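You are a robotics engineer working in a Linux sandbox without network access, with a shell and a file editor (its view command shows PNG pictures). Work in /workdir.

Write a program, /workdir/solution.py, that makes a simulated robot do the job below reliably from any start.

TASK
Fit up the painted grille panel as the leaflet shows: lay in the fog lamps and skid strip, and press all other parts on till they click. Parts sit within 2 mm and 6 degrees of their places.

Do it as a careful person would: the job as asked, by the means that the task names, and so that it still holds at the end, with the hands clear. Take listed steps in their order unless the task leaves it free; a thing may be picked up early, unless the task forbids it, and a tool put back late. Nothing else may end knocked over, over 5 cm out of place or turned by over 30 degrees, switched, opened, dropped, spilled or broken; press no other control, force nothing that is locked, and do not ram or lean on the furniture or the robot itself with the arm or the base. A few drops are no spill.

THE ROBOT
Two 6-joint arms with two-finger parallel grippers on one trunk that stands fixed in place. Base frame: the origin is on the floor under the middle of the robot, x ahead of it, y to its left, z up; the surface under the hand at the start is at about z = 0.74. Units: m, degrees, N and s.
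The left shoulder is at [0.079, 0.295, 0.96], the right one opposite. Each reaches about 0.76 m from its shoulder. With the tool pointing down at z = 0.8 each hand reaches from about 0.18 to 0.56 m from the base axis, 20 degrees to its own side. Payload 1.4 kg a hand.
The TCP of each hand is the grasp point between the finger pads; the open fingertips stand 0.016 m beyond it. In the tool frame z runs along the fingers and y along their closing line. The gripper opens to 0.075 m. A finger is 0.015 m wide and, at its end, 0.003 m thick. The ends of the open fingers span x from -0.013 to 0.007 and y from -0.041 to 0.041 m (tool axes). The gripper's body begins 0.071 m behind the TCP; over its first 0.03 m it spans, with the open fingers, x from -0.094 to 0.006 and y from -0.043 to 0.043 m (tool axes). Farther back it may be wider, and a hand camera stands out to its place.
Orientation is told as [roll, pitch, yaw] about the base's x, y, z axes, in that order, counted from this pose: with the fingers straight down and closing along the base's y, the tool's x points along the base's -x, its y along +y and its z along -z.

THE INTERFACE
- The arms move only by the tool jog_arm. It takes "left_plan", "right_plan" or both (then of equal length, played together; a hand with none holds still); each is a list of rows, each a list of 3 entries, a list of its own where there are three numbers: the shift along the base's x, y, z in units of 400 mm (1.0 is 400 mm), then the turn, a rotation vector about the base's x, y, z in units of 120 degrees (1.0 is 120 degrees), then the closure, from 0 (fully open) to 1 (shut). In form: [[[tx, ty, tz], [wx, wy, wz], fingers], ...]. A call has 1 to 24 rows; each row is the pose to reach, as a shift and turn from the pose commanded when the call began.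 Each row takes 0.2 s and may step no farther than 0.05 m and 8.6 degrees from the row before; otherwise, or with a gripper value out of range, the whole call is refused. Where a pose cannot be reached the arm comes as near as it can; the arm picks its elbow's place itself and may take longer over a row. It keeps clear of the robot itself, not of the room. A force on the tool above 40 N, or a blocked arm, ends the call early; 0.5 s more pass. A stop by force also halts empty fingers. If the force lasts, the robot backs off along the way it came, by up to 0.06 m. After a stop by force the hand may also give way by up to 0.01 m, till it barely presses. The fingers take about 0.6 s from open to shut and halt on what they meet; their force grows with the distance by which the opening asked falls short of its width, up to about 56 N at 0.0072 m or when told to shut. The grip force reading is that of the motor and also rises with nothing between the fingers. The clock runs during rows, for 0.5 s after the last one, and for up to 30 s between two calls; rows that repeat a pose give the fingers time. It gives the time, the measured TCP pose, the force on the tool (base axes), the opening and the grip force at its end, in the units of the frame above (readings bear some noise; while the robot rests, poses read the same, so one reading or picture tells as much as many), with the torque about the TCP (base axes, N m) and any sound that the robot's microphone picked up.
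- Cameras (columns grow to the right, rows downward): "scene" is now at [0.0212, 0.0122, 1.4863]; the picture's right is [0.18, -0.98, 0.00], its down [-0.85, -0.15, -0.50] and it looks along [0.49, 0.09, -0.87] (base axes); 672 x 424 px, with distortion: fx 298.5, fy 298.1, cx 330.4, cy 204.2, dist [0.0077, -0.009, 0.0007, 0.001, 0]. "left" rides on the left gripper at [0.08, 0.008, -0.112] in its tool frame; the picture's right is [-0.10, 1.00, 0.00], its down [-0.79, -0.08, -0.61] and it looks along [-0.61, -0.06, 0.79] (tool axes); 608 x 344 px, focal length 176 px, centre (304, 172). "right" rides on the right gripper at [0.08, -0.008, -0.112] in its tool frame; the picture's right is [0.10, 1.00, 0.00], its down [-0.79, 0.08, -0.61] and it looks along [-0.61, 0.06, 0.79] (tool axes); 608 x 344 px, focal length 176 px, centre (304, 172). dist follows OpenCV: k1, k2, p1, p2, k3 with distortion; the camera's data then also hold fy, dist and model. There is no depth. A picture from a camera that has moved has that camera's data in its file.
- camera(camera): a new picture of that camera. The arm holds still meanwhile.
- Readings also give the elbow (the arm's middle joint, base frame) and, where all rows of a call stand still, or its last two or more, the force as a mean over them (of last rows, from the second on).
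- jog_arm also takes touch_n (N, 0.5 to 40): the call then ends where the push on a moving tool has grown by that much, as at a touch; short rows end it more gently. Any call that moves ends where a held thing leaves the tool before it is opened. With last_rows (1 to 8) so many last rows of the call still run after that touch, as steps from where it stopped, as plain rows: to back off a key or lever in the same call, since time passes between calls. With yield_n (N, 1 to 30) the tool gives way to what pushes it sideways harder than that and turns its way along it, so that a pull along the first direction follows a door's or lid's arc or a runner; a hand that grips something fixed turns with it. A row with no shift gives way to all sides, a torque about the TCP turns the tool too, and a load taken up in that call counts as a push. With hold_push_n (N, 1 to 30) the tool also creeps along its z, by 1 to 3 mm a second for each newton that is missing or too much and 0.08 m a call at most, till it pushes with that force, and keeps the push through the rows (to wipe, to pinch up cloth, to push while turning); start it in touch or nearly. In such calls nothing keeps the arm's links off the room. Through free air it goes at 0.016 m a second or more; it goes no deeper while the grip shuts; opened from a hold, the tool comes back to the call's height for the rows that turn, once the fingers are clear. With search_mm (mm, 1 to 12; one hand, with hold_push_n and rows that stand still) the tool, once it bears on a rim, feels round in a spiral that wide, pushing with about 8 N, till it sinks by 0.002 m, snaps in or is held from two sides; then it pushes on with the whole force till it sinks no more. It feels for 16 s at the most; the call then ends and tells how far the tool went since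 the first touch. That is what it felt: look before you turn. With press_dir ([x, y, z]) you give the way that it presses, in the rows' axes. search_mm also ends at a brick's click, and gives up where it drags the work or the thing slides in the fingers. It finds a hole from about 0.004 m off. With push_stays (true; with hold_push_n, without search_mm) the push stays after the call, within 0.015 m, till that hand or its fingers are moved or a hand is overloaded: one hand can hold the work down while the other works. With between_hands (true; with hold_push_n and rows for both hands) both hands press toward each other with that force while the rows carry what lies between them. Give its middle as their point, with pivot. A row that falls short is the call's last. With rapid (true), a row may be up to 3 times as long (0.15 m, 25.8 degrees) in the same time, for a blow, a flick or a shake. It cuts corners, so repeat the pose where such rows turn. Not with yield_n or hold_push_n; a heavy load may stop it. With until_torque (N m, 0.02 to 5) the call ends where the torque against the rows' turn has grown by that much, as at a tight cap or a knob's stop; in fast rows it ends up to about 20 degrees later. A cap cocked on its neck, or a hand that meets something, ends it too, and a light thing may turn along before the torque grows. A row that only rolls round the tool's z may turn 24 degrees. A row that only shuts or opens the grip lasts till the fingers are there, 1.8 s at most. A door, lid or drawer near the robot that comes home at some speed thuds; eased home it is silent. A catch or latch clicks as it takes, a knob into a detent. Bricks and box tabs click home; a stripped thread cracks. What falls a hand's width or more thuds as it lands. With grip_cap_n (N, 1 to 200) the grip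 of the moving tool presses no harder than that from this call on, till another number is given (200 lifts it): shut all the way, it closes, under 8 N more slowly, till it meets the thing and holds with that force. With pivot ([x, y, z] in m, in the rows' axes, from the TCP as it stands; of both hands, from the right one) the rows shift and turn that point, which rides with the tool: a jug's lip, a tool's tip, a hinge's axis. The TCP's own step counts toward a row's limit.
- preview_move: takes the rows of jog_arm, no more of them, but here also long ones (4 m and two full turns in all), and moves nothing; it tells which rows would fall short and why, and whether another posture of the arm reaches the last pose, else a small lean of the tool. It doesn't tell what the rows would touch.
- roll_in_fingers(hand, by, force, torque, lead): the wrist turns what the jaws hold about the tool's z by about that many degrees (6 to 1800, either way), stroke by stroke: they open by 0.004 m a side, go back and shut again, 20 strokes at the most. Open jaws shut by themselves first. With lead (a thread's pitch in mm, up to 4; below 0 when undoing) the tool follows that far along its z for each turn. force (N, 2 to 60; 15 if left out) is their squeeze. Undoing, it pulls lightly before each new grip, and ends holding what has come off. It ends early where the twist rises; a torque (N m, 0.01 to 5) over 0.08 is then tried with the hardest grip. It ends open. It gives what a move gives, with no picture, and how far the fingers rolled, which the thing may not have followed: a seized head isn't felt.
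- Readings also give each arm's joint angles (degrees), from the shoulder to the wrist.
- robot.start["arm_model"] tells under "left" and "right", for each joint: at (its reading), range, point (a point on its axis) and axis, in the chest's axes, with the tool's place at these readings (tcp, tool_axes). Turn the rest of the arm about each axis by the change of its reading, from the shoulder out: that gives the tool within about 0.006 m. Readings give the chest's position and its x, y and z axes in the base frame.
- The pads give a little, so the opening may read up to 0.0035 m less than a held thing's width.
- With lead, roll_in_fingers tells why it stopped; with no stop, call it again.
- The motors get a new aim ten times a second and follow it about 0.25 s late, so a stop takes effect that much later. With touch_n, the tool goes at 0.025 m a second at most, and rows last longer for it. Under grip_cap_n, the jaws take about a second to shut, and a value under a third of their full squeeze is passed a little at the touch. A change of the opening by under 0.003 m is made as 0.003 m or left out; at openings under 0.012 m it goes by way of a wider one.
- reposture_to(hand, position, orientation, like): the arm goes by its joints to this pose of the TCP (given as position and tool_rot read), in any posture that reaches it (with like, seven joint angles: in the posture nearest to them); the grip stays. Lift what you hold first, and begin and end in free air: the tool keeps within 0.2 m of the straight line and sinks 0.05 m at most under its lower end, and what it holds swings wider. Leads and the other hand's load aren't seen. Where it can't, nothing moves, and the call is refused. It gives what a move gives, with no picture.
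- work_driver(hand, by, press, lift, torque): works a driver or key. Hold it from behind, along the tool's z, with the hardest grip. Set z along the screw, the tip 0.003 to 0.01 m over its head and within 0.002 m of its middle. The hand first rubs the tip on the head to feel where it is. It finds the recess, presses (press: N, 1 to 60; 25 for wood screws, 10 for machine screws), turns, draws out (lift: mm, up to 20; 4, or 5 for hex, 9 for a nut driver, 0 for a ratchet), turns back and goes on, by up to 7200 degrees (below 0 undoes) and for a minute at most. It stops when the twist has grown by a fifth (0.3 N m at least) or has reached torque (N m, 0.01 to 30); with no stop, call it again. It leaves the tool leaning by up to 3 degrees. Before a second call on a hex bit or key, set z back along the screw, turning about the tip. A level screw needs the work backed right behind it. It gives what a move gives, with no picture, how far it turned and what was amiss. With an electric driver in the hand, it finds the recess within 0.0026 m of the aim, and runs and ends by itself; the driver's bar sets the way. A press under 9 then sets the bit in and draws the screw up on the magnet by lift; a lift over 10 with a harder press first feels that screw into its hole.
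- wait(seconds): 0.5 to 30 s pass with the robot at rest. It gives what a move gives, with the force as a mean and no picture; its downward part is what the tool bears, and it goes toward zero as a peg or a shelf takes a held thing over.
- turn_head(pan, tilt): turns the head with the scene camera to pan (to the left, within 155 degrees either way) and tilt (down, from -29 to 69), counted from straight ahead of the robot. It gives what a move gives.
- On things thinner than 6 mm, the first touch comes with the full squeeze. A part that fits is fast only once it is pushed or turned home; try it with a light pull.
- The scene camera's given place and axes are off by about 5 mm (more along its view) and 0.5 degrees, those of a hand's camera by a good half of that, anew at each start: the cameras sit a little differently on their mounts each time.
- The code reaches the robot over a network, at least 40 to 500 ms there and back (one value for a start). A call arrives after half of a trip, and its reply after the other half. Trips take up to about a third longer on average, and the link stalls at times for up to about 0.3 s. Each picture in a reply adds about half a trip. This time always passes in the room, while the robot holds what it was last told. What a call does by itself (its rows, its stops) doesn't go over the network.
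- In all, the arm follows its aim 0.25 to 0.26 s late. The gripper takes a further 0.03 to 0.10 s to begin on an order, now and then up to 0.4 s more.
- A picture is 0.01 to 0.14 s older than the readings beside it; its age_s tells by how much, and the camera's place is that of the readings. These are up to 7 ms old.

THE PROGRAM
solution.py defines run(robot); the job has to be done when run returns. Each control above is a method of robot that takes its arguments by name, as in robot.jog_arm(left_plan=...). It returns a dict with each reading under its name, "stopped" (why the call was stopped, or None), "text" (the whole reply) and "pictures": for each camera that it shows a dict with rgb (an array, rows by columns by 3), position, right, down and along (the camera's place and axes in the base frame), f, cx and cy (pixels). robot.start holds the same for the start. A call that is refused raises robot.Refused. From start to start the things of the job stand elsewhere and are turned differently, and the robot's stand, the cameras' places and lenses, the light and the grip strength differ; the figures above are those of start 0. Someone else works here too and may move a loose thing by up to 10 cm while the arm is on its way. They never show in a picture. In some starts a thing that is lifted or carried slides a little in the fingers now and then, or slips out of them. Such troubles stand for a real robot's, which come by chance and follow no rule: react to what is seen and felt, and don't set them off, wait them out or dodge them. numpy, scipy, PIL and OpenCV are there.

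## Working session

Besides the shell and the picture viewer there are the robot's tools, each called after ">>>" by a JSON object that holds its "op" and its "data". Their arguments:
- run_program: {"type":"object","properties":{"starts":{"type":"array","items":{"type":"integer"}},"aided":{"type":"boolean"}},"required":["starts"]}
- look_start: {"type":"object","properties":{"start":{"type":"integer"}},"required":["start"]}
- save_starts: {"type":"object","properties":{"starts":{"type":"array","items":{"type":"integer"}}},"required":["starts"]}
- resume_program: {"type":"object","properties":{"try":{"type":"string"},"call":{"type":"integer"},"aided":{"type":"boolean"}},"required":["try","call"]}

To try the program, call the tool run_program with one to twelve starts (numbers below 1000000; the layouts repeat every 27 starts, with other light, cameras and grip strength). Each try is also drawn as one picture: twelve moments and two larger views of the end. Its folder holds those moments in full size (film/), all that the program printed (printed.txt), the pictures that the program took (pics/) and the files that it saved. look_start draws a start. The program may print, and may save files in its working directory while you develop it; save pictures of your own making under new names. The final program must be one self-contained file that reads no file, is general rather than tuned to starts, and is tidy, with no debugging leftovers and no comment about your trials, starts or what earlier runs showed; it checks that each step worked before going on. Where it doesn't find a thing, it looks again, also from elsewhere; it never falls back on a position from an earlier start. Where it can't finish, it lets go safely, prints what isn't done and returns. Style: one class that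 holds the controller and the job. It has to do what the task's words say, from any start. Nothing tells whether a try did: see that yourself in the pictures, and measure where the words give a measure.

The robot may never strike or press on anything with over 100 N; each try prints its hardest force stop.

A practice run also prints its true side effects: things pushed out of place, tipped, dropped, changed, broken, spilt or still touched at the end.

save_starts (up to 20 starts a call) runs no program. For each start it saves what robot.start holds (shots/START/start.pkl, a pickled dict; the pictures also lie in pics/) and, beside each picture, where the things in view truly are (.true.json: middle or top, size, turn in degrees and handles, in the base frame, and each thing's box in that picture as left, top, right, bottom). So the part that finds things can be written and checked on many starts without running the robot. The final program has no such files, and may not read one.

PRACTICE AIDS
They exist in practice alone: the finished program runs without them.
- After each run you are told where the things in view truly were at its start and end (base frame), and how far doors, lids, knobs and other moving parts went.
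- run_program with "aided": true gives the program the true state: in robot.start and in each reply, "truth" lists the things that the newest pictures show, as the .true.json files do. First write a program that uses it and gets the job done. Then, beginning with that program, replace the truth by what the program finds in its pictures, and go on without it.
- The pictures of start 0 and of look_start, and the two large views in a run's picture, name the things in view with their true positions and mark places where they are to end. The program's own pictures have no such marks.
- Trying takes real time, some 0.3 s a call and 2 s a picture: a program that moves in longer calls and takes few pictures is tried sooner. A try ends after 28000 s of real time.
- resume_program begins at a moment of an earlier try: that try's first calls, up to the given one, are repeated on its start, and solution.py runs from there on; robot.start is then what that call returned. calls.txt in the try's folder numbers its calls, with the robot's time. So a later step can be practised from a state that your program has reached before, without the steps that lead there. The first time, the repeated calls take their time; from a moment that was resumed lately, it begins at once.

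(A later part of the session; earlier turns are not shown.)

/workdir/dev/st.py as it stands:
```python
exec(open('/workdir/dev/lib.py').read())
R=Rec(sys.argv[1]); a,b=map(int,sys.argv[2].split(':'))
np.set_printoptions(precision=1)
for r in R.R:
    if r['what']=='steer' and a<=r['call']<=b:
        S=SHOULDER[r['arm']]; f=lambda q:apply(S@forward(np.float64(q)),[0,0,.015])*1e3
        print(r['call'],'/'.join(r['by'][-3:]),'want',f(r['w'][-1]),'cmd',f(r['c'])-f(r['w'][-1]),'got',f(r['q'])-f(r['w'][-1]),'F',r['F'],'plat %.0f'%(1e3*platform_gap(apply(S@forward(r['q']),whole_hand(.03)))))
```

```bash
cd /workdir && grep -v " fit " runs/049_start4039/log.txt | grep -v "  truth" | cut -c1-260 | head -150
```

```text
   6   18.4   notice #1 fog(0.72,0.33)w1.3 run(0.65,0.43)w1.3 sens(0.61,-0.14)w1.4 ring(0.57,0.33)w1.4 radar(0.54,-0.41)w1.3 fog(0.48,0.46)w1.3 run(0.47,0.32)w1.1 cam(0.45,-0.29)w1.0 rivet(0.42,-0.35)w1.3 sens(0.38,-0.37)w1.2 ring(0.37,0.35)w1.4 rivet(0.35,-0.
   6   18.4 SURVEY #1 {'rivet': -2} extra 0 block 1
   6   18.4   parts fog(0.72,0.33)w1.3 run(0.65,0.43)w1.3 sens(0.61,-0.14)w1.4 ring(0.57,0.33)w1.4 radar(0.54,-0.41)w1.3 fog(0.48,0.46)w1.3 run(0.47,0.32)w1.1 cam(0.45,-0.29)w1.0 rivet(0.42,-0.35)w1.3 sens(0.38,-0.37)w1.2 ring(0.37,0.35)w1.4 rivet(0.35,-0.32)w
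  36  103.7   notice #14 ring(0.57,0.33)w1.3 run(0.47,0.32)w1.2 | extra 
  39  113.7   notice #15 sens(0.60,-0.14)w1.3 | extra 
  41  122.5   notice #16 rivet(0.35,-0.31)w1.5 s3(0.26,-0.11)w0.9 s2(0.21,-0.12)w0.9 rivet(0.20,-0.27)w0.8 rivet(0.18,-0.34)w0.9 | extra 
  41  122.5 PLAN s2 right cost 148 at [ 211.5 -118.5] [ -9  12 -90] -> [  -9   12 -145] w11 STOP [ 498.9 -509.9] #16 true-ref [-1.5 -0.5  0. ] yaw -88 tilt 0
  44  135.1   sight #17 [-2.5  0.2 24.3 -0.1  0.2 -0.2] true-ref [-2.  -2.3  0. ] yaw -88 tilt 0
  46  139.2   felt 0.8 True
  47  139.2   sight #18 [ 0.1 -0.4  0.2  0.1  0.3 -0.1] true-ref [-2.7 -2.6  0. ] yaw -88 tilt 0
  51  145.8  picked #18 gap 11.5 grip [-1.3 -0.  -1.3  5.1  0.   1.1] true-ref [-1.1 -2.5 -0.2] yaw -88 tilt 0
  54  155.7   #19 at [ 1.9  0.8 20.4 -0.1  0.4  0.3] Fz 0 true-ref [-1.9  1.9 19. ] yaw -143 tilt 5
  61  172.8   notice #20 ring(0.37,0.35)w1.4 s1(0.33,0.21)p0.9 s4(0.27,0.23)w0.8 | extra 
  61  172.8 PLAN s4 right cost 6 at [265.5 234. ] [  0 -20  81] -> [  0 -20  85] w12 seat #20 true-ref [-2.5 -2.   0. ] yaw -99 tilt 0
  64  183.9   sight #21 [ 9.   2.  20.1 -0.1  0.2 -0.4] true-ref [-2.3 -0.1  0. ] yaw -99 tilt 0
  66  188.3   felt 0.1 True
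  67  188.3   sight #22 [-3.6  0.1 -5.4 -0.1 -0.1 -0.1] true-ref [-2.4 -0.2  0. ] yaw -99 tilt 0
  74  198.0  picked #23 gap 10.9 grip [ 1.  -0.1  0.3  0.1 -0.5  0. ] true-ref [-2.5 -0.5  0.3] yaw -99 tilt 0
  75  200.9     jog_arm {} F [-0.1, 0.1, 0.0] w 0.0 stopped in row 9 (right hand): the held thing left the tool; the commanded pose is now the measured one stopped in row 9 (right hand): the held thing left the tool; the commanded pose is now the measured one
  75  200.9 PRINT Trouble: the right arm was held up (stopped in row 9 (right hand): the held thing left the tool; the commanded pose is now the measured one).
  81  216.1   notice #24 fog(0.72,0.33)w1.3 run(0.65,0.43)w1.3 radar(0.54,-0.41)w1.2 fog(0.48,0.47)w1.3 cam(0.45,-0.29)w1.0 rivet(0.42,-0.35)w1.2 sens(0.38,-0.37)w1.2 tow(0.34,-0.53)w1.0 s4(0.29,0.21)w0.9 strip(0.35,-0.43)p1.2 | extra 
  81  216.1 SURVEY #24 {} extra 0 block 1
  81  216.1   parts fog(0.72,0.33)w1.3 run(0.65,0.43)w1.3 radar(0.54,-0.41)w1.2 fog(0.48,0.47)w1.3 cam(0.45,-0.29)w1.0 rivet(0.42,-0.35)w1.2 sens(0.38,-0.37)w1.2 tow(0.34,-0.53)w1.0 s4(0.29,0.21)w0.9 strip(0.35,-0.43)p1.2 ring(0.37,0.35)w1.4 s1(0.33,0.21)p0.9 
  84  236.5   notice #25 ring(0.37,0.35)w1.4 s1(0.33,0.21)p0.9 s4(0.29,0.21)p1.0 s3(0.26,-0.11)w0.9 | extra 
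  84  236.5 PLAN s4 left cost 39 at [288. 207.] [  0   0 -87] -> [  0   0 -76] w12 STOP [278.8 144.6] #25 true-ref [-3. -2. -1.] yaw -86 tilt 90
  90  260.9   sight #26 [-1.1 -1.9 18.2 -0.2 -0.3 -0.5] true-ref [-3. -2. -1.] yaw -86 tilt 90
  92  265.0   felt -0.8 True
  93  265.0   sight #27 [-0.3  1.2 -7.3 -0.6 -0.3 -0.3] true-ref [-3. -2. -1.] yaw -86 tilt 90
  98  273.0  picked #27 gap 13.2 grip [ 0.2  0.  -3.6  0.1 -0.1  0. ] true-ref [-3.2 -2.  -1. ] yaw -86 tilt 90
 100  276.4   #28 at [-0.1 -0.3 17.9 -0.3  0.3  0. ] Fz 0 true-ref [-2.8 -1.6 17. ] yaw -75 tilt 90
 106  290.6   notice #29 s4(0.28,0.14)w1.0 | extra 
 106  290.6 PLAN s4 right cost 7 at [279. 144.] [  0 -16 105] -> [  0 -16  85] w12 seat #29 true-ref [-3. -2. -1.] yaw -76 tilt 90
 112  313.0   sight #30 [ 3.6 -0.4 18.3 -0.3  0.1  0.1] true-ref [-3. -2. -1.] yaw -76 tilt 90
 112  313.0 PRINT Trouble: the longest chrome slat isn't where it was seen.
 119  336.4   notice #31 s4(0.28,0.14)w1.1 | extra 
 119  336.4 PLAN s4 left cost 9 at [279.  142.5] [  0 -24 -76] -> [  0 -24 -95] w12 seat #31 true-ref [-3.  -0.5 -1. ] yaw -76 tilt 90
 123  347.5   sight #32 [ 6.   1.9 17.  -0.  -0.4  0.4] true-ref [-4.  -1.1 -1. ] yaw -76 tilt 90
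 125  351.7   felt -0.3 True
 126  351.7   sight #33 [-3.   1.2 -6.2 -0.2 -0.1  0.3] true-ref [-4.5 -1.4 -1. ] yaw -76 tilt 90
 128  355.4 PRINT Trouble: the fingers missed the longest chrome slat.
 132  365.1   notice #34 ring(0.37,0.35)w1.4 s4(0.28,0.14)w1.0 | extra 
 132  365.1 PLAN s4 left cost 9 at [280.5 144. ] [  0 -20 -76] -> [  0 -20 -95] w12 seat #34 true-ref [-3.5 -2.  -1. ] yaw -76 tilt 90
 135  376.5   sight #35 [ 4.3  1.2 17.3 -0.3 -0.1 -0.1] true-ref [-4.9 -0.7 -1. ] yaw -76 tilt 90
 137  380.7   felt -0.3 True
 138  380.7   sight #36 [-1.7  0.  -6.8  0.2 -0.5  0.6] true-ref [-4.9 -2.  -1. ] yaw -76 tilt 90
 142  387.1 PRINT Trouble: the fingers missed the longest chrome slat.
 149  409.4   notice #37 s4(0.28,0.14)w1.1 | extra 
 149  409.4 PLAN s4 right cost 11 at [282.  142.5] [  0  -8 103] -> [ 0 -8 85] w12 seat #37 true-ref [-3.   0.5 -1. ] yaw -76 tilt 90
 153  421.2   sight #38 [ 1.3  1.4 18.4 -0.2 -0.1 -0.2] true-ref [-3.   0.5 -1. ] yaw -76 tilt 90
 155  425.4   felt -1.1 True
 156  425.4   sight #39 [-4.  -0.8 -6.3  0.2 -0.5 -0.2] true-ref [-3.   0.5 -1. ] yaw -76 tilt 90
 160  431.8 PRINT Trouble: the fingers missed the longest chrome slat.
 167  454.4   notice #40 ring(0.37,0.34)w1.4 s4(0.28,0.14)w1.0 | extra 
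 167  454.4 PLAN s4 left cost 13 at [282. 144.] [  0 -16 -77] -> [  0 -16 -95] w12 seat #40 true-ref [-4. -1. -1.] yaw -76 tilt 90
 171  465.7   sight #41 [ 5.2  0.3 18.1 -0.3  0.1 -0.3] true-ref [-4. -1. -1.] yaw -76 tilt 90
 173  469.9   felt -0.6 True
 174  469.9   sight #42 [-2.7  0.2 -6.6 -0.1 -0.4  0.2] true-ref [-4. -1. -1.] yaw -76 tilt 90
 178  476.3 PRINT Trouble: the fingers missed the longest chrome slat.
 180  480.2 PRINT Not done: longest chrome slat, long chrome slat, short chrome slat, shortest chrome slat, fog lamp, fog lamp, lamp ring, lamp ring, running lamp, running lamp, parking sensor, parking sensor, towing eye cover, front camera, radar cover, skid 
 183  488.3 END fitted 0 clicks 0 fails 6 real 421 cpu 62
```

```bash
cd /workdir && for d in runs/049_*; do echo $d; grep -E "PRINT|SHOVE|END|TAKEBACK|LOOKROUND" $d/log.txt | cut -c1-140; done | grep -v "^runs/049_start4039" | head -90
```

```text
runs/049_start3999
  78  232.5 SHOVE parking sensor right [-43 -19 114] [-25.2  31.1] z 15
1077 2453.8 END fitted 20 clicks 17 fails 1 real 2167 cpu 158
runs/049_start4012
 774 1580.3 SHOVE block right [24 -1 83] [36.8 -3.9] z 6
 890 1805.4 PRINT Trouble: the fingers don't get round the push rivet.
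 962 1945.8 END fitted 20 clicks 17 fails 1 real 1775 cpu 125
runs/049_start4013
  62  188.5 PRINT Trouble: the fingers missed the push rivet.
 862 1794.5 LOOKROUND push rivet
 894 1904.6 PRINT Trouble: no push rivet is in sight.
 900 1917.1 LOOKROUND push rivet
 931 2019.8 PRINT Trouble: no push rivet is in sight.
 937 2035.6 PRINT Trouble: neither hand can get there.
 939 2038.8 LOOKROUND push rivet
 971 2161.5 PRINT Trouble: no push rivet is in sight.
 980 2184.5 LOOKROUND push rivet
1014 2310.5 PRINT Trouble: no push rivet is in sight.
1020 2322.1 PRINT Trouble: neither hand can get there.
1020 2322.1 PRINT Not done: push rivet
1021 2322.1 END fitted 19 clicks 16 fails 9 real 2049 cpu 195
runs/049_start4014
  46  130.5 LOOKROUND shortest chrome slat
 459  984.0 PRINT Trouble: the lamp ring doesn't go in.
 968 1994.8 SHOVE block right [  0   0 120] [36.2 -7.7] z 7
1078 2229.7 END fitted 20 clicks 17 fails 4 real 2171 cpu 158
runs/049_start4015
 490  986.3 LOOKROUND parking sensor
 882 1758.6 END fitted 20 clicks 17 fails 1 real 1652 cpu 121
runs/049_start4016
 918 1919.0 END fitted 20 clicks 17 fails 0 real 1751 cpu 121
runs/049_start4017
 114  286.6 PRINT Trouble: the long chrome slat isn't where it was seen.
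 172  417.0 PRINT Trouble: the short chrome slat isn't where it was seen.
 216  509.3 PRINT Trouble: the shortest chrome slat isn't where it was seen.
1010 2067.5 END fitted 20 clicks 17 fails 4 real 1873 cpu 131
runs/049_start4018
  50  160.5 SHOVE lamp ring left [-46  -6  83] [-25.2  31.1] z 14
 542 1173.1 PRINT Trouble: the seat of the running lamp isn't in sight.
 573 1235.2 PRINT Trouble: the seat of the running lamp isn't in sight.
1100 2300.8 END fitted 20 clicks 17 fails 2 real 2090 cpu 146
runs/049_start4019
 903 2133.1 END fitted 20 clicks 17 fails 0 real 1870 cpu 103
runs/049_start4020
  43  137.7 SHOVE parking sensor left [  36  -23 -114] [-7.3 69.6] z 18
 153  421.2 PRINT Trouble: the long chrome slat isn't where it was seen.
 834 1955.7 PRINT Trouble: the skid strip isn't home.
 847 1977.7 TAKEBACK gap 22.9
1116 2605.9 END fitted 20 clicks 17 fails 4 real 2282 cpu 152
runs/049_start4021
 274  666.9 PRINT Trouble: the fog lamp isn't where it was seen.
 954 2161.6 END fitted 20 clicks 17 fails 3 real 1996 cpu 118
  75  200.9 PRINT Trouble: the right arm was held up (stopped in row 9 (right hand): the held thing left the tool; the commanded pose is now
 112  313.0 PRINT Trouble: the longest chrome slat isn't where it was seen.
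 128  355.4 PRINT Trouble: the fingers missed the longest chrome slat.
 142  387.1 PRINT Trouble: the fingers missed the longest chrome slat.
 160  431.8 PRINT Trouble: the fingers missed the longest chrome slat.
 178  476.3 PRINT Trouble: the fingers missed the longest chrome slat.
 180  480.2 PRINT Not done: longest chrome slat, long chrome slat, short chrome slat, shortest chrome slat, fog lamp, fog lamp, lamp ring, l
 183  488.3 END fitted 0 clicks 0 fails 6 real 421 cpu 62
```

```bash
cd /workdir && cat dev/slips.py; python3 dev/slips.py 2>&1 | tail -40; cat dev/pics.py | head -30
```

```text
import glob,re,pickle,numpy as np,sys,os
N=dict(s4='longest chrome slat',s3='long chrome slat',s2='short chrome slat',s1='shortest chrome slat',fog='fog lamp',ring='lamp ring',run='running lamp',sens='parking sensor',tow='towing eye cover',cam='front camera',radar='radar cover',strip='skid strip',rivet='push rivet')
tot=0
for d in sorted(sum((glob.glob('/workdir/runs/%s_*'%a) for a in sys.argv[1:]),[])):
    if not os.path.exists(d+'/log.txt'): continue
    L=open(d+'/log.txt').read().split('\n'); k=0
    for i,l in enumerate(L):
        if 'PLAN' in l: plan=l.split()[3]; w=re.search(r' w(\d+)',l)
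        if 'picked' in l: k+=1; tot+=1; t0=float(l.split()[1]); c0=int(l.split()[0])
        if 'left the tool' in l and 'PRINT' not in l:
            call=int(l.split()[0]); out=''
            for r in pickle.load(open(d+'/rec.pkl','rb')):
                if r['what']=='pic' and r['call']>call:
                    T=[t for t in r['truth'] if t['name']==N.get(plan,plan)]
                    if T: out=' '.join('%s t%d'%(t['centre'],t['tilt']) for t in T); break
            print(d[-11:],plan,w and w.group(0),'pick',k,'dt %.1f calls %d'%(float(l.split()[1])-t0,call-c0),re.search(r'row \d+',l).group(0),out)
print(tot,'picks')
0 picks
import sys,cv2,numpy as np,os
# usage: pics.py run:n[,n] ...
ims=[]; C=int(os.environ.get('C',2)); Z=float(os.environ.get('Z',1))
for a in sys.argv[1:]:
    r,ns=a.split(':')
    for n in map(int,ns.split(',')):
        im=cv2.imread('/workdir/runs/%s/i%03d.jpg'%(r,n))
        if os.environ.get('B'): x0,y0,x1,y1=map(int,os.environ['B'].split(',')); im=im[y0:y1,x0:x1]
        im=cv2.resize(im,None,fx=Z,fy=Z,interpolation=cv2.INTER_CUBIC if Z>1 else cv2.INTER_AREA); cv2.putText(im,'%s #%d'%(r[9:],n),(3,14),0,.5,(0,255,255),1,cv2.LINE_AA); ims.append(im)
h,w=max(i.shape[0] for i in ims),max(i.shape[1] for i in ims)
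ims=[cv2.copyMakeBorder(i,0,h-i.shape[0],0,w-i.shape[1],0) for i in ims]; ims+=[0*ims[0]]*(-len(ims)%C)
os.system('rm -f /workdir/v/a.png'); cv2.imwrite('/workdir/v/a.png',np.vstack([np.hstack(ims[i:i+C]) for i in range(0,len(ims),C)]))
```

```bash
cd /workdir && grep -v " fit " runs/049_start4013/log.txt | cut -c1-330 | sed -n 1,30p; grep -n "truth" runs/049_start4013/log.txt | tail -1 | cut -c1-900
```

```text
   5   14.5   notice #1 rivet(0.77,-0.26)w1.1 cam(0.66,-0.17)w1.0 tow(0.61,-0.26)w1.0 fog(0.60,0.33)p1.0 ring(0.55,0.52)w1.4 rivet(0.52,-0.20)p0.9 sens(0.45,-0.46)w1.1 radar(0.46,-0.30)w1.1 rivet(0.44,-0.19)w0.9 run(0.44,0.51)w1.1 ring(0.43,0.36)w1.3 rivet(0.37,-0.13)w1.0 s1(0.36,0.30)w0.9 sens(0.37,-0.19)w1.2 strip(0.50,-0.38)w
   5   14.5 SURVEY #1 {} extra 0 block 1
   5   14.5   parts rivet(0.77,-0.26)w1.1 cam(0.66,-0.17)w1.0 tow(0.61,-0.26)w1.0 fog(0.60,0.33)p1.0 ring(0.55,0.52)w1.4 rivet(0.52,-0.20)p0.9 sens(0.45,-0.46)w1.1 radar(0.46,-0.30)w1.1 rivet(0.44,-0.19)w0.9 run(0.44,0.51)w1.1 ring(0.43,0.36)w1.3 rivet(0.37,-0.13)w1.0 s1(0.36,0.30)w0.9 sens(0.37,-0.19)w1.2 strip(0.50,-0.38)w1.2 
   5   14.5   truth fog(0.327,0.555,0.758)t0 fog(0.593,0.334,0.758)t0 strip(0.490,-0.370,0.746)t0 s4(0.298,0.151,0.747)t0 s3(0.340,0.021,0.747)t0 s2(0.262,-0.117,0.747)t0 s1(0.357,0.306,0.747)t0 ring(0.426,0.369,0.749)t0 ring(0.540,0.534,0.749)t0 run(0.364,0.459,0.749)t0 run(0.429,0.522,0.749)t0 sens(0.357,-0.182,0.750)t0 sens(0
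  38  108.4   notice #14 ring(0.43,0.36)w1.3 | extra 
  40  114.7   notice #15 cam(0.66,-0.17)w1.1 | extra cam(0.36,0.23)p0.2
  45  135.6   notice #16 tow(0.61,-0.26)w1.2 | extra 
  49  146.7   notice #17 rivet(0.77,-0.26)w1.1 ring(0.54,0.52)w1.4 sens(0.45,-0.46)w1.2 radar(0.45,-0.30)w1.2 rivet(0.51,-0.20)p0.9 rivet(0.44,-0.20)w0.9 run(0.43,0.51)w1.1 rivet(0.37,-0.13)w1.0 s1(0.36,0.30)w1.0 sens(0.36,-0.19)w1.3 strip(0.50,-0.38)w1.2 run(0.37,0.45)w1.1 s3(0.35,0.01)w0.9 fog(0.33,0.55)w1.2 s4(0.30,0.14)w0.6 
  49  146.7 SURVEY #17 {} extra 0 block 1
  49  146.7   parts rivet(0.77,-0.26)w1.1 ring(0.54,0.52)w1.4 sens(0.45,-0.46)w1.2 radar(0.45,-0.30)w1.2 rivet(0.51,-0.20)p0.9 rivet(0.44,-0.20)w0.9 run(0.43,0.51)w1.1 rivet(0.37,-0.13)w1.0 s1(0.36,0.30)w1.0 sens(0.36,-0.19)w1.3 strip(0.50,-0.38)w1.2 run(0.37,0.45)w1.1 s3(0.35,0.01)w0.9 fog(0.33,0.55)w1.2 s4(0.30,0.14)w0.6 s2(0.
  49  146.7   truth fog(0.327,0.555,0.758)t0 fog(0.593,0.334,0.758)t0 strip(0.490,-0.370,0.746)t0 s4(0.298,0.151,0.747)t0 s3(0.340,0.021,0.747)t0 s2(0.262,-0.117,0.747)t0 s1(0.357,0.306,0.747)t0 ring(0.426,0.369,0.749)t0 ring(0.540,0.534,0.749)t0 run(0.364,0.459,0.749)t0 run(0.429,0.522,0.749)t0 sens(0.357,-0.182,0.750)t0 sens(0
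  52  165.8   notice #18 rivet(0.77,-0.26)w1.3 tow(0.61,-0.26)w1.4 rivet(0.52,-0.20)p0.8 rivet(0.45,-0.20)w1.1 radar(0.46,-0.30)w1.2 sens(0.37,-0.19)w1.4 | extra 
  52  165.8 PLAN rivet right cost 242 at [ 781.6 -264.1] [ 24 -44 -33] -> [  4 -43  53] w19 STOP [ 316.4 -397.7] #18 
  56  179.9   sight #19 [17.6  1.6 19.8 -2.9  0.8 -2.3] 
  58  183.8   felt 1.9 True
  59  183.8   sight #20 [ 3.8  2.1 -1.3  0.5  0.3  0.2] 
  62  188.5 PRINT Trouble: the fingers missed the push rivet.
  67  201.1   notice #21 cam/74(0.66,-0.17)w1.0 tow(0.61,-0.26)w1.3 rivet(0.52,-0.20)p0.8 rivet(0.44,-0.19)w0.9 radar(0.46,-0.30)w1.3 | extra 
  67  201.1 PLAN rivet right cost 47 at [ 453.4 -201.4] [  0   1 -36] -> [ 0  1 97] w16 STOP [310.9 -52.5] #21 
  71  214.3   sight #22 [-1.4  0.8 40.1 -0.4 -0.1  2.6] 
  73  219.1   felt 0.8 True
  74  219.1   sight #23 [ 0.2  0.6 -4.9  0.  -0.1 -0.1] 
  78  225.2  picked #23 gap 14.4 grip [ 2.  -0.  -2.3 -0.1  0.1 -0. ] 
  81  232.1   #24 at [19.6 -0.6  5.4 -0.2  0.2 -0.1] Fz 0 
  90  257.4   notice #25 ring(0.43,0.36)w1.3 rivet(0.37,-0.13)w1.2 s1(0.36,0.30)w1.3 s3(0.35,0.01)w1.1 rivet(0.31,-0.06)w1.4 s4(0.31,0.14)w0.9 | extra 
  90  257.4 PLAN s4 left cost 15 at [306. 144.] [  0  24 -89] -> [ 0 24 90] w12 seat #25 true-ref [-8.  7.  0.] yaw -89 tilt 0
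  94  271.2   sight #26 [-10.4   1.8  15.4  -0.3  -0.   -0.2] true-ref [-8.4  9.5  0. ] yaw -89 tilt 0
  96  275.1   felt 0.6 True
  97  275.1   sight #27 [ 2.   0.5 -5.8  0.1 -0.   0. ] true-ref [-8.7  9.6  0. ] yaw -89 tilt 0
 101  280.3  picked #28 gap 11.0 grip [ 0.8  0.1  1.5 -0.1 -0.1  0.2] true-ref [-7.5  9.3  1.3] yaw -89 tilt 0
778:1020 2322.1   truth fog(0.499,0.252,0.776)t0 fog(0.501,-0.120,0.776)t0 strip(0.413,0.066,0.777)t0 s4(0.572,0.067,0.779)t0 s3(0.544,0.067,0.779)t0 s2(0.516,0.067,0.779)t0 s1(0.488,0.066,0.779)t0 ring(0.499,0.252,0.783)t0 ring(0.501,-0.120,0.783)t0 run(0.565,0.255,0.776)t0 run(0.567,-0.121,0.776)t0 sens(0.465,-0.058,0.772)t0 sens(0.464,0.190,0.772)t0 radar(0.450,0.126,0.775)t0 cam(0.450,0.066,0.775)t0 tow(0.451,0.006,0.775)t0
```

```bash
cd /workdir && python3 dev/slips.py 01? 02? 03? 04? 2>&1 | cut -c1-170 | tail -50; python3 dev/pics.py 049_start4013:18,19,20,21; python3 dev/st.py 049_start4013 54:64
```

```text
014_start16 cam  w27 pick 15 dt 6.4 calls 2 row 3 [0.326, -0.54, 0.751] t74
014_start22 s3  w12 pick 2 dt 12.6 calls 7 row 3 [0.628, -0.086, 0.78] t0
017_start11 strip  w24 pick 17 dt 3.1 calls 1 row 13 [0.568, -0.196, 0.746] t0
017_start24 s4  w12 pick 1 dt 1.5 calls 1 row 5 [0.264, 0.249, 0.747] t0
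017_start25 s3  w12 pick 2 dt 1.5 calls 1 row 5 [0.306, -0.276, 0.747] t0
017_start25 strip  w24 pick 20 dt 3.0 calls 1 row 10 [0.431, -0.577, 0.746] t0
018_start22 s4  w12 pick 1 dt 24.6 calls 12 row 8 [0.641, -0.086, 0.772] t0
020_start63 radar  w42 pick 1 dt 2.1 calls 1 row 5 [0.758, -0.235, 0.751] t60
020_start63 fog  w48 pick 7 dt 2.2 calls 1 row 5 [0.584, 0.201, 0.776] t0 [0.595, 0.414, 0.758] t0
020_start76 s4  w12 pick 1 dt 2.7 calls 1 row 11 [0.438, 0.013, 0.747] t0
020_start78 fog  w48 pick 7 dt 1.4 calls 1 row 4 [0.483, 0.322, 0.776] t0 [0.331, 0.61, 0.758] t0
021_start68 s2  w12 pick 3 dt 2.4 calls 1 row 8 [0.369, -0.116, 0.747] t0
022_start84 fog  w51 pick 0 dt -75.7 calls -25 row 4 
Traceback (most recent call last):
  File "/workdir/dev/slips.py", line 11, in <module>
    call=int(l.split()[0]); out=''
ValueError: invalid literal for int() with base 10: 'RuntimeError:'
55 pick/travel/cross want [ 749.7 -255.3  772.3] cmd [-1.6 -1.3 -5.2] got [-0.4 -1.4  0.3] F [0.1 0.3 0.2] plat 413
57 straddle/settle/go want [ 752.4 -255.3  767.3] cmd [-0.5 -1.6 -2.4] got [-0.6 -1.1 -0.3] F [-1.5 -0.9 -0.6] plat 414
58 g/touch_down/go want [ 753.6 -248.1  741.5] cmd [ 0.3  1.6 -1.6] got [ 3.1 -0.5  7.8] F [-1.7 -0.5  1.8] plat 419
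60 pick/settle/go want [ 756.8 -244.9  748.5] cmd [-1.7  1.5  2.6] got [-2.  -0.4  1.2] F [-1.3 -0.3  0.4] plat 417
61 pick/rise/go want [ 754.8 -245.2  747.3] cmd [-0.5  1.5  2.5] got [ 0.2 -0.1  2.4] F [ 0.8 -0.9 -0.4] plat 418
64 let_go/rise/go want [ 754.7 -245.1  783.1] cmd [-1.2  1.4  1.5] got [-3.3 -0.3 -4.9] F [-1.  -0.2 -1.1] plat 414
```

View /workdir/v/a.png

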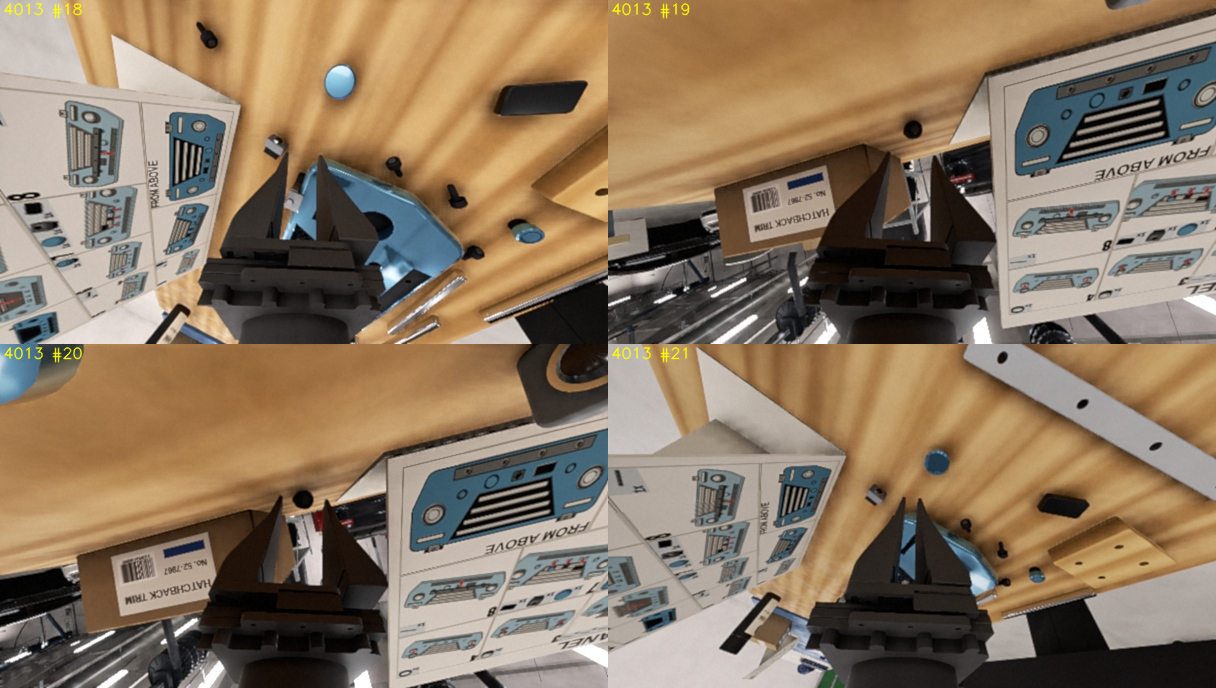

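```bash
cd /workdir && for d in runs/*_start*; do n=${d##*start}; if [ $((n%27)) -eq 17 ]; then echo "== $d"; if [ -f $d/log.txt ]; then grep -v " fit " $d/log.txt | grep -A7 -E "PLAN rivet .* at \[ ?7[4-9]" | grep -E "PLAN rivet .* at \[ ?7[4-9]|picked|PRINT|felt|sight|SHOVE" | cut -c1-150 | head -8; else head -3 $d/printed.txt; fi; fi; done; sed -i "s/if 'left the tool' in l and 'PRINT' not in l:/if 'left the tool' in l and 'PRINT' not in l and 'Runtime' not in l:/" dev/slips.py; python3 dev/slips.py 023 024 025 026 027 028 029 03? 04? 2>&1 | cut -c1-150
```

```text
== runs/017_start17
 736 1433.2 PLAN rivet right cost 219 at [ 769.8 -257.5] [  9 -52 -11] -> [  9 -52 -16] w27 STOP [ 447.4 -210.8] #187 
 739 1442.4   sight #188 [19.  -4.6 15.6  2.6 -0.6  1.9] 
 743 1448.9  picked #188 gap 15.3 grip [ 2.9 -0.   0.1  0.   0.1  0. ] 
 758 1489.4   sight #191 [19.6 -1.6 23.2 -0.3 -0.2 -0.1] 
 761 1493.1   sight #192 [-0.   0.4 -2.4  0.1  0.1  0.2] 
== runs/025_start179
== runs/030_start1016
  51  146.3 PLAN rivet right cost 233 at [ 779.7 -260.3] [ 19 -49 -30] -> [ -2 -47  67] w20 STOP [319.4 332.8] #18 
  54  155.1   sight #19 [23.2 -0.1 17.2 -1.4  0.7 -1.5] 
  64  168.2  picked #19 gap 15.6 grip [ 1.   0.  -1.3 -4.5  1.1  5.7] 
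  81  216.5   sight #22 [-8.3  1.  16.7 -0.1  0.1 -0. ] true-ref [-8.7  4.1  0. ] yaw -89 tilt 0
  83  219.7   felt 0.9 True
== runs/036_start1124
 827 1748.5 PLAN rivet right cost 196 at [ 778.  -257.6] [ 21 -50 -27] -> [  0 -46  -5] w21 STOP [ 447.4 -210.8] #203 
 830 1757.9   sight #204 [22.3  0.5 15.5 -2.5  0.8 -2.1] 
 832 1762.0   felt 0.5 True
 833 1762.0   sight #205 [ 2.3  2.1 -3.8 -0.4  0.6 -0.5] 
 835 1765.8 PRINT Trouble: the fingers missed the push rivet.
== runs/037_start341
  52  168.0 PLAN rivet right cost 216 at [ 778.6 -264.1] [ 19 -49 -30] -> [ -3 -47 -44] w19 STOP [ 325.6 -131.9] #18 
  56  182.2   sight #19 [18.9  2.2 22.  -0.7 -0.1 -0.5] 
  71  205.0  picked #19 gap 15.6 grip [ 2.8 -0.  -2.6 -4.6  1.7  6. ] 
== runs/037_start368
== runs/037_start395
  46  149.7 PLAN rivet right cost 233 at [ 771.1 -256.6] [ 24 -44 -33] -> [  4 -44 -75] w19 STOP [ 571.8 -441.1] #16 
  50  164.7   sight #17 [20.5  0.9 20.8 -0.8  0.7 -0.9] 
  52  169.6   felt 1.7 True
  53  169.6   sight #18 [ 2.8  3.  -0.9  0.6  0.2  0.4] 
  60  181.6 PRINT Trouble: the fingers missed the push rivet.
  69  209.2   sight #20 [-2.9 -0.1 39.8 -0.2  0.1 -0.8] 
== runs/037_start422
  52  158.3 PLAN rivet right cost 229 at [ 772.6 -261.1] [ 21 -48 -33] -> [  0 -46  61] w19 STOP [319.4 332.8] #18 
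  56  171.9   sight #19 [19.4 -0.2 17.2  1.3 -0.5  1.2] 
  66  185.4  picked #19 gap 15.5 grip [ 2.  -0.  -3.3 -5.3  1.   6.5] 
== runs/037_start449
== runs/037_start476
  53  170.0 PLAN rivet right cost 217 at [ 775.5 -264.3] [ 19 -49 -30] -> [ -2 -47 -43] w19 STOP [ 325.6 -131.9] #18 
  56  180.4   sight #19 [22.7 -1.3 16.4  0.6  0.2 -0. ] 
  58  184.8   felt 1.1 True
  59  184.8   sight #20 [ 3.4 -1.4 -2.6  0.9  0.5  0.2] 
  67  197.5  picked #20 gap 15.4 grip [ 2.5 -0.  -2.3 -4.6  1.2  5.8] 
== runs/037_start503
  51  170.3 PLAN rivet right cost 240 at [ 763.7 -263.8] [ 18 -48 -30] -> [ -3 -46  64] w19 STOP [ 514.2 -236. ] #18 
  55  185.1   sight #19 [20.8  2.6 21.3  1.5 -0.3  1.2] 
  66  203.9  picked #19 gap 15.2 grip [ 0.5  0.  -1.3 -4.7  0.7  5.5] 
== runs/037_start530
  52  159.6 PLAN rivet right cost 213 at [ 771.4 -259. ] [ 19 -48 -30] -> [ -3 -47  62] w18 STOP [319.4 332.8] #18 
  56  173.2   sight #19 [21.5  0.3 19.2  1.  -0.3  0.8] 
  58  177.0   felt 1.0 True
  59  177.0   sight #20 [ 3.1  0.4 -1.4 -0.2  0.8 -0.6] 
  67  187.9  picked #20 gap 15.5 grip [ 2.  -0.  -2.8 -4.6  0.9  5.7] 
== runs/037_start557
  46  138.1 PLAN rivet right cost 231 at [ 777.4 -262. ] [ 24 -45 -34] -> [  4 -45  59] w18 STOP [ 515.8 -486.6] #16 
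  50  152.0   sight #17 [17.1  2.4 21.1  1.  -0.4  1. ] 
  65  172.6  picked #17 gap 14.6 grip [ 1.2 -0.  -3.7 -6.5  0.9  7.4] 
== runs/037_start584
== runs/038_start2042
== runs/042_start2069
  46  136.5 PLAN rivet right cost 235 at [ 780.1 -256.6] [ 33 -42 -40] -> [ -6 -40  73] w20 STOP [ 515.8 -486.6] #16 
  68  186.4 PLAN rivet right cost 177 at [ 763.7 -283.4] [  1 -50 -26] -> [  1 -50  52] w16 STOP [ 515.8 -486.6] #18 
  72  200.7   sight #19 [ 9.6  0.4 18.4  3.2 -0.6  3.1] 
  80  211.4  picked #19 gap 14.6 grip [-0.5  0.   1.3 -0.4  0.4  0.5] 
  96  255.9   sight #22 [-9.4  1.5 16.8  0.1 -0.  -0.2] true-ref [-7.7  3.   0. ] yaw -89 tilt 0
  98  259.5   felt 1.0 True
== runs/044_start3014
Trouble: the running lamp isn't where it was seen.
== runs/049_start4013
  52  165.8 PLAN rivet right cost 242 at [ 781.6 -264.1] [ 24 -44 -33] -> [  4 -43  53] w19 STOP [ 316.4 -397.7] #18 
  56  179.9   sight #19 [17.6  1.6 19.8 -2.9  0.8 -2.3] 
  58  183.8   felt 1.9 True
  59  183.8   sight #20 [ 3.8  2.1 -1.3  0.5  0.3  0.2] 
  62  188.5 PRINT Trouble: the fingers missed the push rivet.
  71  214.3   sight #22 [-1.4  0.8 40.1 -0.4 -0.1  2.6] 
27_start195 s3  w12 pick 3 dt 1.0 calls 1 row 3 [0.33, -0.164, 0.747] t0
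27_start205 tow  w31 pick 14 dt 89.7 calls 40 row 4 [0.342, -0.529, 0.749] t0
28_start217 s3  w12 pick 1 dt 2.7 calls 1 row 11 [0.316, -0.168, 0.746] t90
28_start220 strip  w24 pick 20 dt 2.3 calls 1 row 7 [0.427, -0.49, 0.746] t0
28_start220 strip  w24 pick 21 dt 1.2 calls 1 row 4 [0.426, -0.489, 0.746] t0
0_start1016 fog  w48 pick 7 dt 1.9 calls 1 row 5 [0.499, 0.252, 0.776] t0 [0.594, 0.332, 0.758] t0
0_start1025 rivet  w16 pick 24 dt 3.2 calls 1 row 13 
3_start1023 s3  w12 pick 5 dt 1.7 calls 1 row 6 [0.284, 0.066, 0.747] t0
3_start1029 sens  w21 pick 3 dt 1.7 calls 1 row 2 [0.764, -0.006, 0.75] t77 [0.687, -0.207, 0.75] t0
3_start1029 s3  w12 pick 7 dt 2.1 calls 1 row 5 [0.379, -0.045, 0.747] t0
3_start1031 run  w72 pick 15 dt 3.4 calls 1 row 11 [0.345, 0.069, 0.748] t90 [0.608, 0.168, 0.776] t0
3_start1031 strip  w24 pick 24 dt 75.2 calls 37 row 4 [0.492, -0.456, 0.746] t0
3_start1035 radar  w32 pick 1 dt 3.4 calls 1 row 11 [0.638, -0.256, 0.751] t60
3_start1052 fog  w48 pick 9 dt 1.7 calls 1 row 5 [0.525, 0.108, 0.776] t0 [0.347, -0.123, 0.758] t0
34_start324 s1  w11 pick 0 dt -259.5 calls -97 row 4 [0.366, 0.075, 0.747] t0
5_start1096 rivet  w16 pick 23 dt 1.8 calls 1 row 7 
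5_start1102 strip  w24 pick 22 dt 81.9 calls 43 row 4 [0.668, -0.551, 0.746] t0
6_start1112 fog  w48 pick 10 dt 2.2 calls 1 row 8 [0.542, 0.165, 0.776] t0 [0.387, 0.006, 0.758] t0
6_start1129 s4  w12 pick 2 dt 53.0 calls 26 row 4 [0.366, 0.021, 0.747] t0
6_start1129 fog  w48 pick 9 dt 2.6 calls 1 row 11 [0.579, 0.099, 0.776] t0 [0.691, 0.17, 0.758] t0
9_start4039 s4  w12 pick 2 dt 2.9 calls 1 row 9 [0.285, 0.205, 0.746] t90
2733 picks
```

```bash
cd /workdir && python3 dev/pics.py 049_start4039:25,29,30,34,35,36
```

```text
(no output)
```

View /workdir/v/a.png

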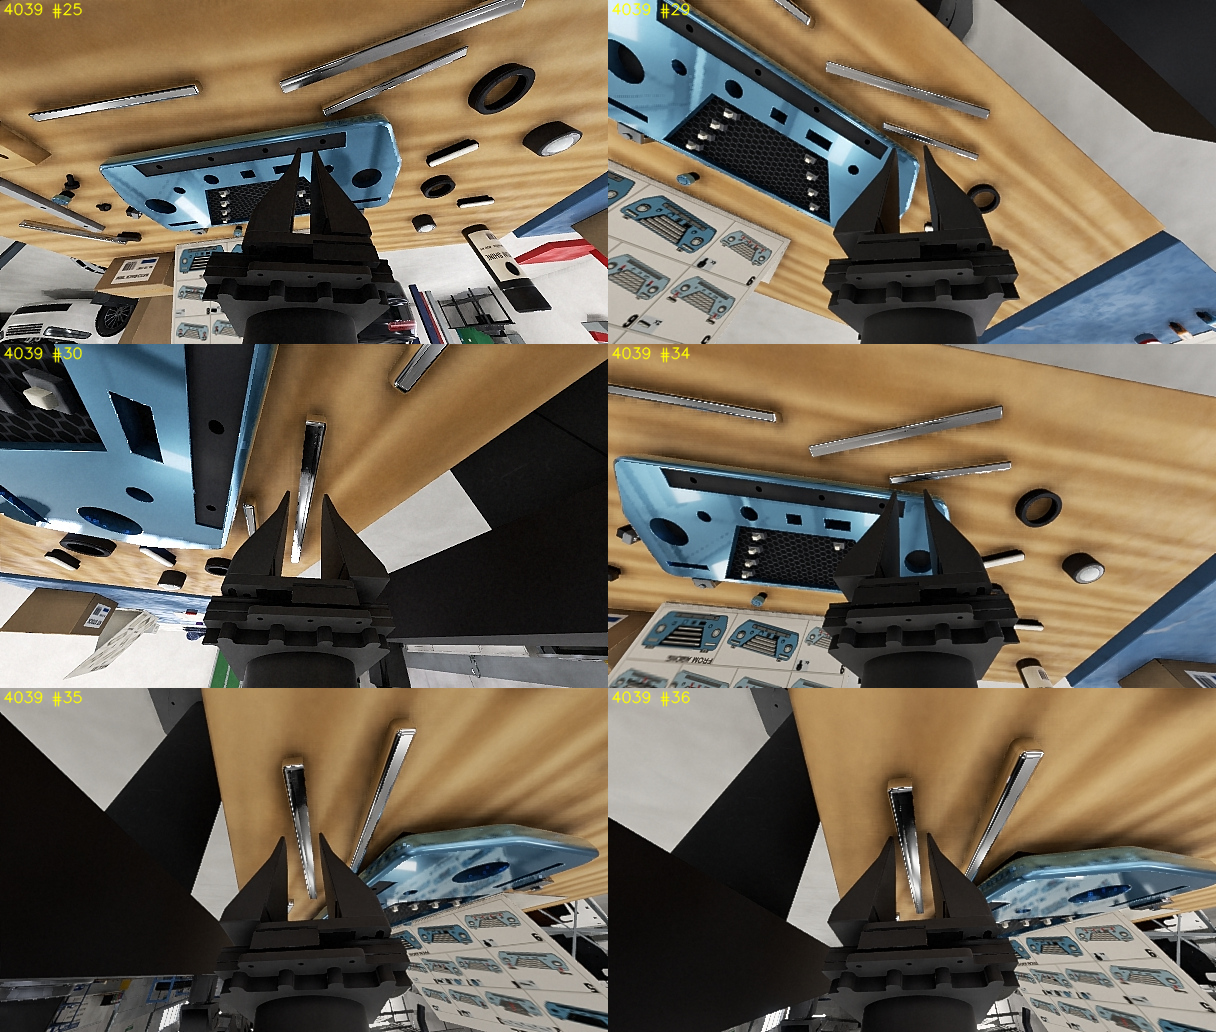

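```bash
cd /workdir; python3 - <<'E'
import cv2,numpy as np
def c(n,x,y,h=50): 
    im=cv2.imread('runs/049_start4039/i%03d.jpg'%n); return cv2.resize(im[max(y-h,0):max(y-h,0)+2*h,x-h:x+h],(400,400),interpolation=cv2.INTER_CUBIC)
ims=[c(36,294,125),c(30,315,100),c(30,55,50),c(25,320,75),c(22,300,100),c(42,300,120)]
cv2.imwrite('v/a.png',np.vstack([np.hstack(ims[:3]),np.hstack(ims[3:])]))
E
grep -v " fit " runs/028_start217/log.txt | grep -E "PRINT|picked|END" | head -12 | cut -c1-160; for r in 020_start63 033_start1035; do grep -v " fit " runs/$r/log.txt | grep -E "PRINT|PLAN radar|END" | head -12 | cut -c1-200; done
```

```text
  53  159.6 PRINT Trouble: the long chrome slat isn't where it was seen.
  71  196.9  picked #21 gap 11.2 grip [ 0.8  0.  -0.  -0.1  0.2 -0. ] true-ref [-2.1  2.7  0. ] yaw -94 tilt 0
  72  199.6 PRINT Trouble: the right arm was held up (stopped in row 11 (right hand): the held thing left the tool; the commanded pose is now the measured one).
 107  311.4  picked #28 gap 11.2 grip [-0.2  0.  -0.7 -0.  -0.1 -0. ] 
 142  412.4  picked #37 gap 10.9 grip [-0.3 -0.2  0.6  0.  -0.8 -0.1] true-ref [0.8 1.7 0.1] yaw -91 tilt 0
 201  588.7 PRINT Trouble: no long chrome slat is in sight.
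 236  718.7 PRINT Trouble: no long chrome slat is in sight.
 273  864.9 PRINT Trouble: no long chrome slat is in sight.
 313 1014.2 PRINT Trouble: no long chrome slat is in sight.
 343 1124.9 PRINT Trouble: no long chrome slat is in sight.
 386 1280.4 PRINT Trouble: no long chrome slat is in sight.
 388 1285.0 PRINT Not done: long chrome slat, short chrome slat, shortest chrome slat, fog lamp, fog lamp, lamp ring, lamp ring, running lamp, running lamp, par
  36   95.7 PLAN radar right cost 548 at [ 760.5 -217.5] [-31 -49  60] -> [-31 -49  60] w42 STOP [ 400.9 -488.4] #14 true-ref [-0.5 -6.5 -0.5] yaw -7 tilt 0
  51  123.9 PRINT Trouble: the right arm was held up (stopped in row 5 (right hand): the held thing left the tool; the commanded pose is now the measured one).
  75  176.5 PRINT Trouble: the fingers missed the lamp ring.
 301  641.2 PRINT Trouble: the left arm was held up (stopped in row 5 (left hand): the held thing left the tool; the commanded pose is now the measured one).
 441 1003.1 PRINT Trouble: no lamp ring is in sight.
 479 1120.3 PRINT Trouble: no lamp ring is in sight.
 506 1177.5 PRINT Trouble: the fingers don't get round the lamp ring.
 537 1241.4 PRINT Trouble: the fingers don't get round the lamp ring.
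 580 1383.2 PRINT Trouble: no lamp ring is in sight.
 625 1496.2 PRINT Trouble: the fingers don't get round the lamp ring.
 627 1500.0 PRINT Not done: lamp ring, running lamp, running lamp, parking sensor, parking sensor, towing eye cover, front camera, radar cover, skid strip, push rivet, push rivet, push rivet, push riv
 630 1510.8 END fitted 7 clicks 5 fails 12 real 1159 cpu 144
  44  118.4 PLAN radar right cost 228 at [ 762. -225.] [ -7 -49  19] -> [ -7 -49  44] w32 STOP [ 574.4 -359.6] #16 true-ref [-2.   1.  -0.5] yaw -7 tilt 0
  61  149.3 PRINT Trouble: the right arm was held up (stopped in row 11 (right hand): the held thing left the tool; the commanded pose is now the measured one).
  73  184.9 PLAN radar right cost 67 at [ 639.  -253.5] [  0 -28   2] -> [  0 -28 -22] w24 STOP [ 364.2 -401.7] #20 true-ref [-1.  -2.5  2.5] yaw 1 tilt 60
 813 1677.5 PLAN radar right cost 19 at [ 366.  -403.5] [   0  -36 -110] -> [  0 -36  -1] w46 seat #177 true-ref [ 0.  -0.5  3.5] yaw -21 tilt 90
 817 1690.8 PRINT Trouble: the radar cover isn't where it was seen.
 822 1701.1 PLAN radar right cost 19 at [ 367.5 -403.5] [  0 -36  68] -> [  0 -36  -1] w46 seat #179 true-ref [-1.5 -0.5  3.5] yaw -21 tilt 90
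 918 1876.5 PRINT Trouble: the radar cover doesn't go in.
 928 1901.0 PLAN radar right cost 35 at [ 366.  -403.5] [ 0  0 69] -> [  0   0 134] w46 STOP [415.7   9.8] #212 true-ref [-1.  -0.5  3.5] yaw -21 tilt 90
 949 1951.2 PLAN radar left cost 2 at [415.5  10.5] [ 0 12 46] -> [ 0 12 89] w24 seat #216 true-ref [-3.5 -1.5  3.5] yaw 43 tilt 90
 959 1971.1 PRINT Trouble: the fingers missed the radar cover.
 963 1978.4 PLAN radar left cost 2 at [414.   9.] [   0   12 -135] -> [ 0 12 89] w24 seat #219 true-ref [-2.   0.   3.5] yaw 45 tilt 90
 974 1999.6 PRINT Trouble: the fingers missed the radar cover.
```

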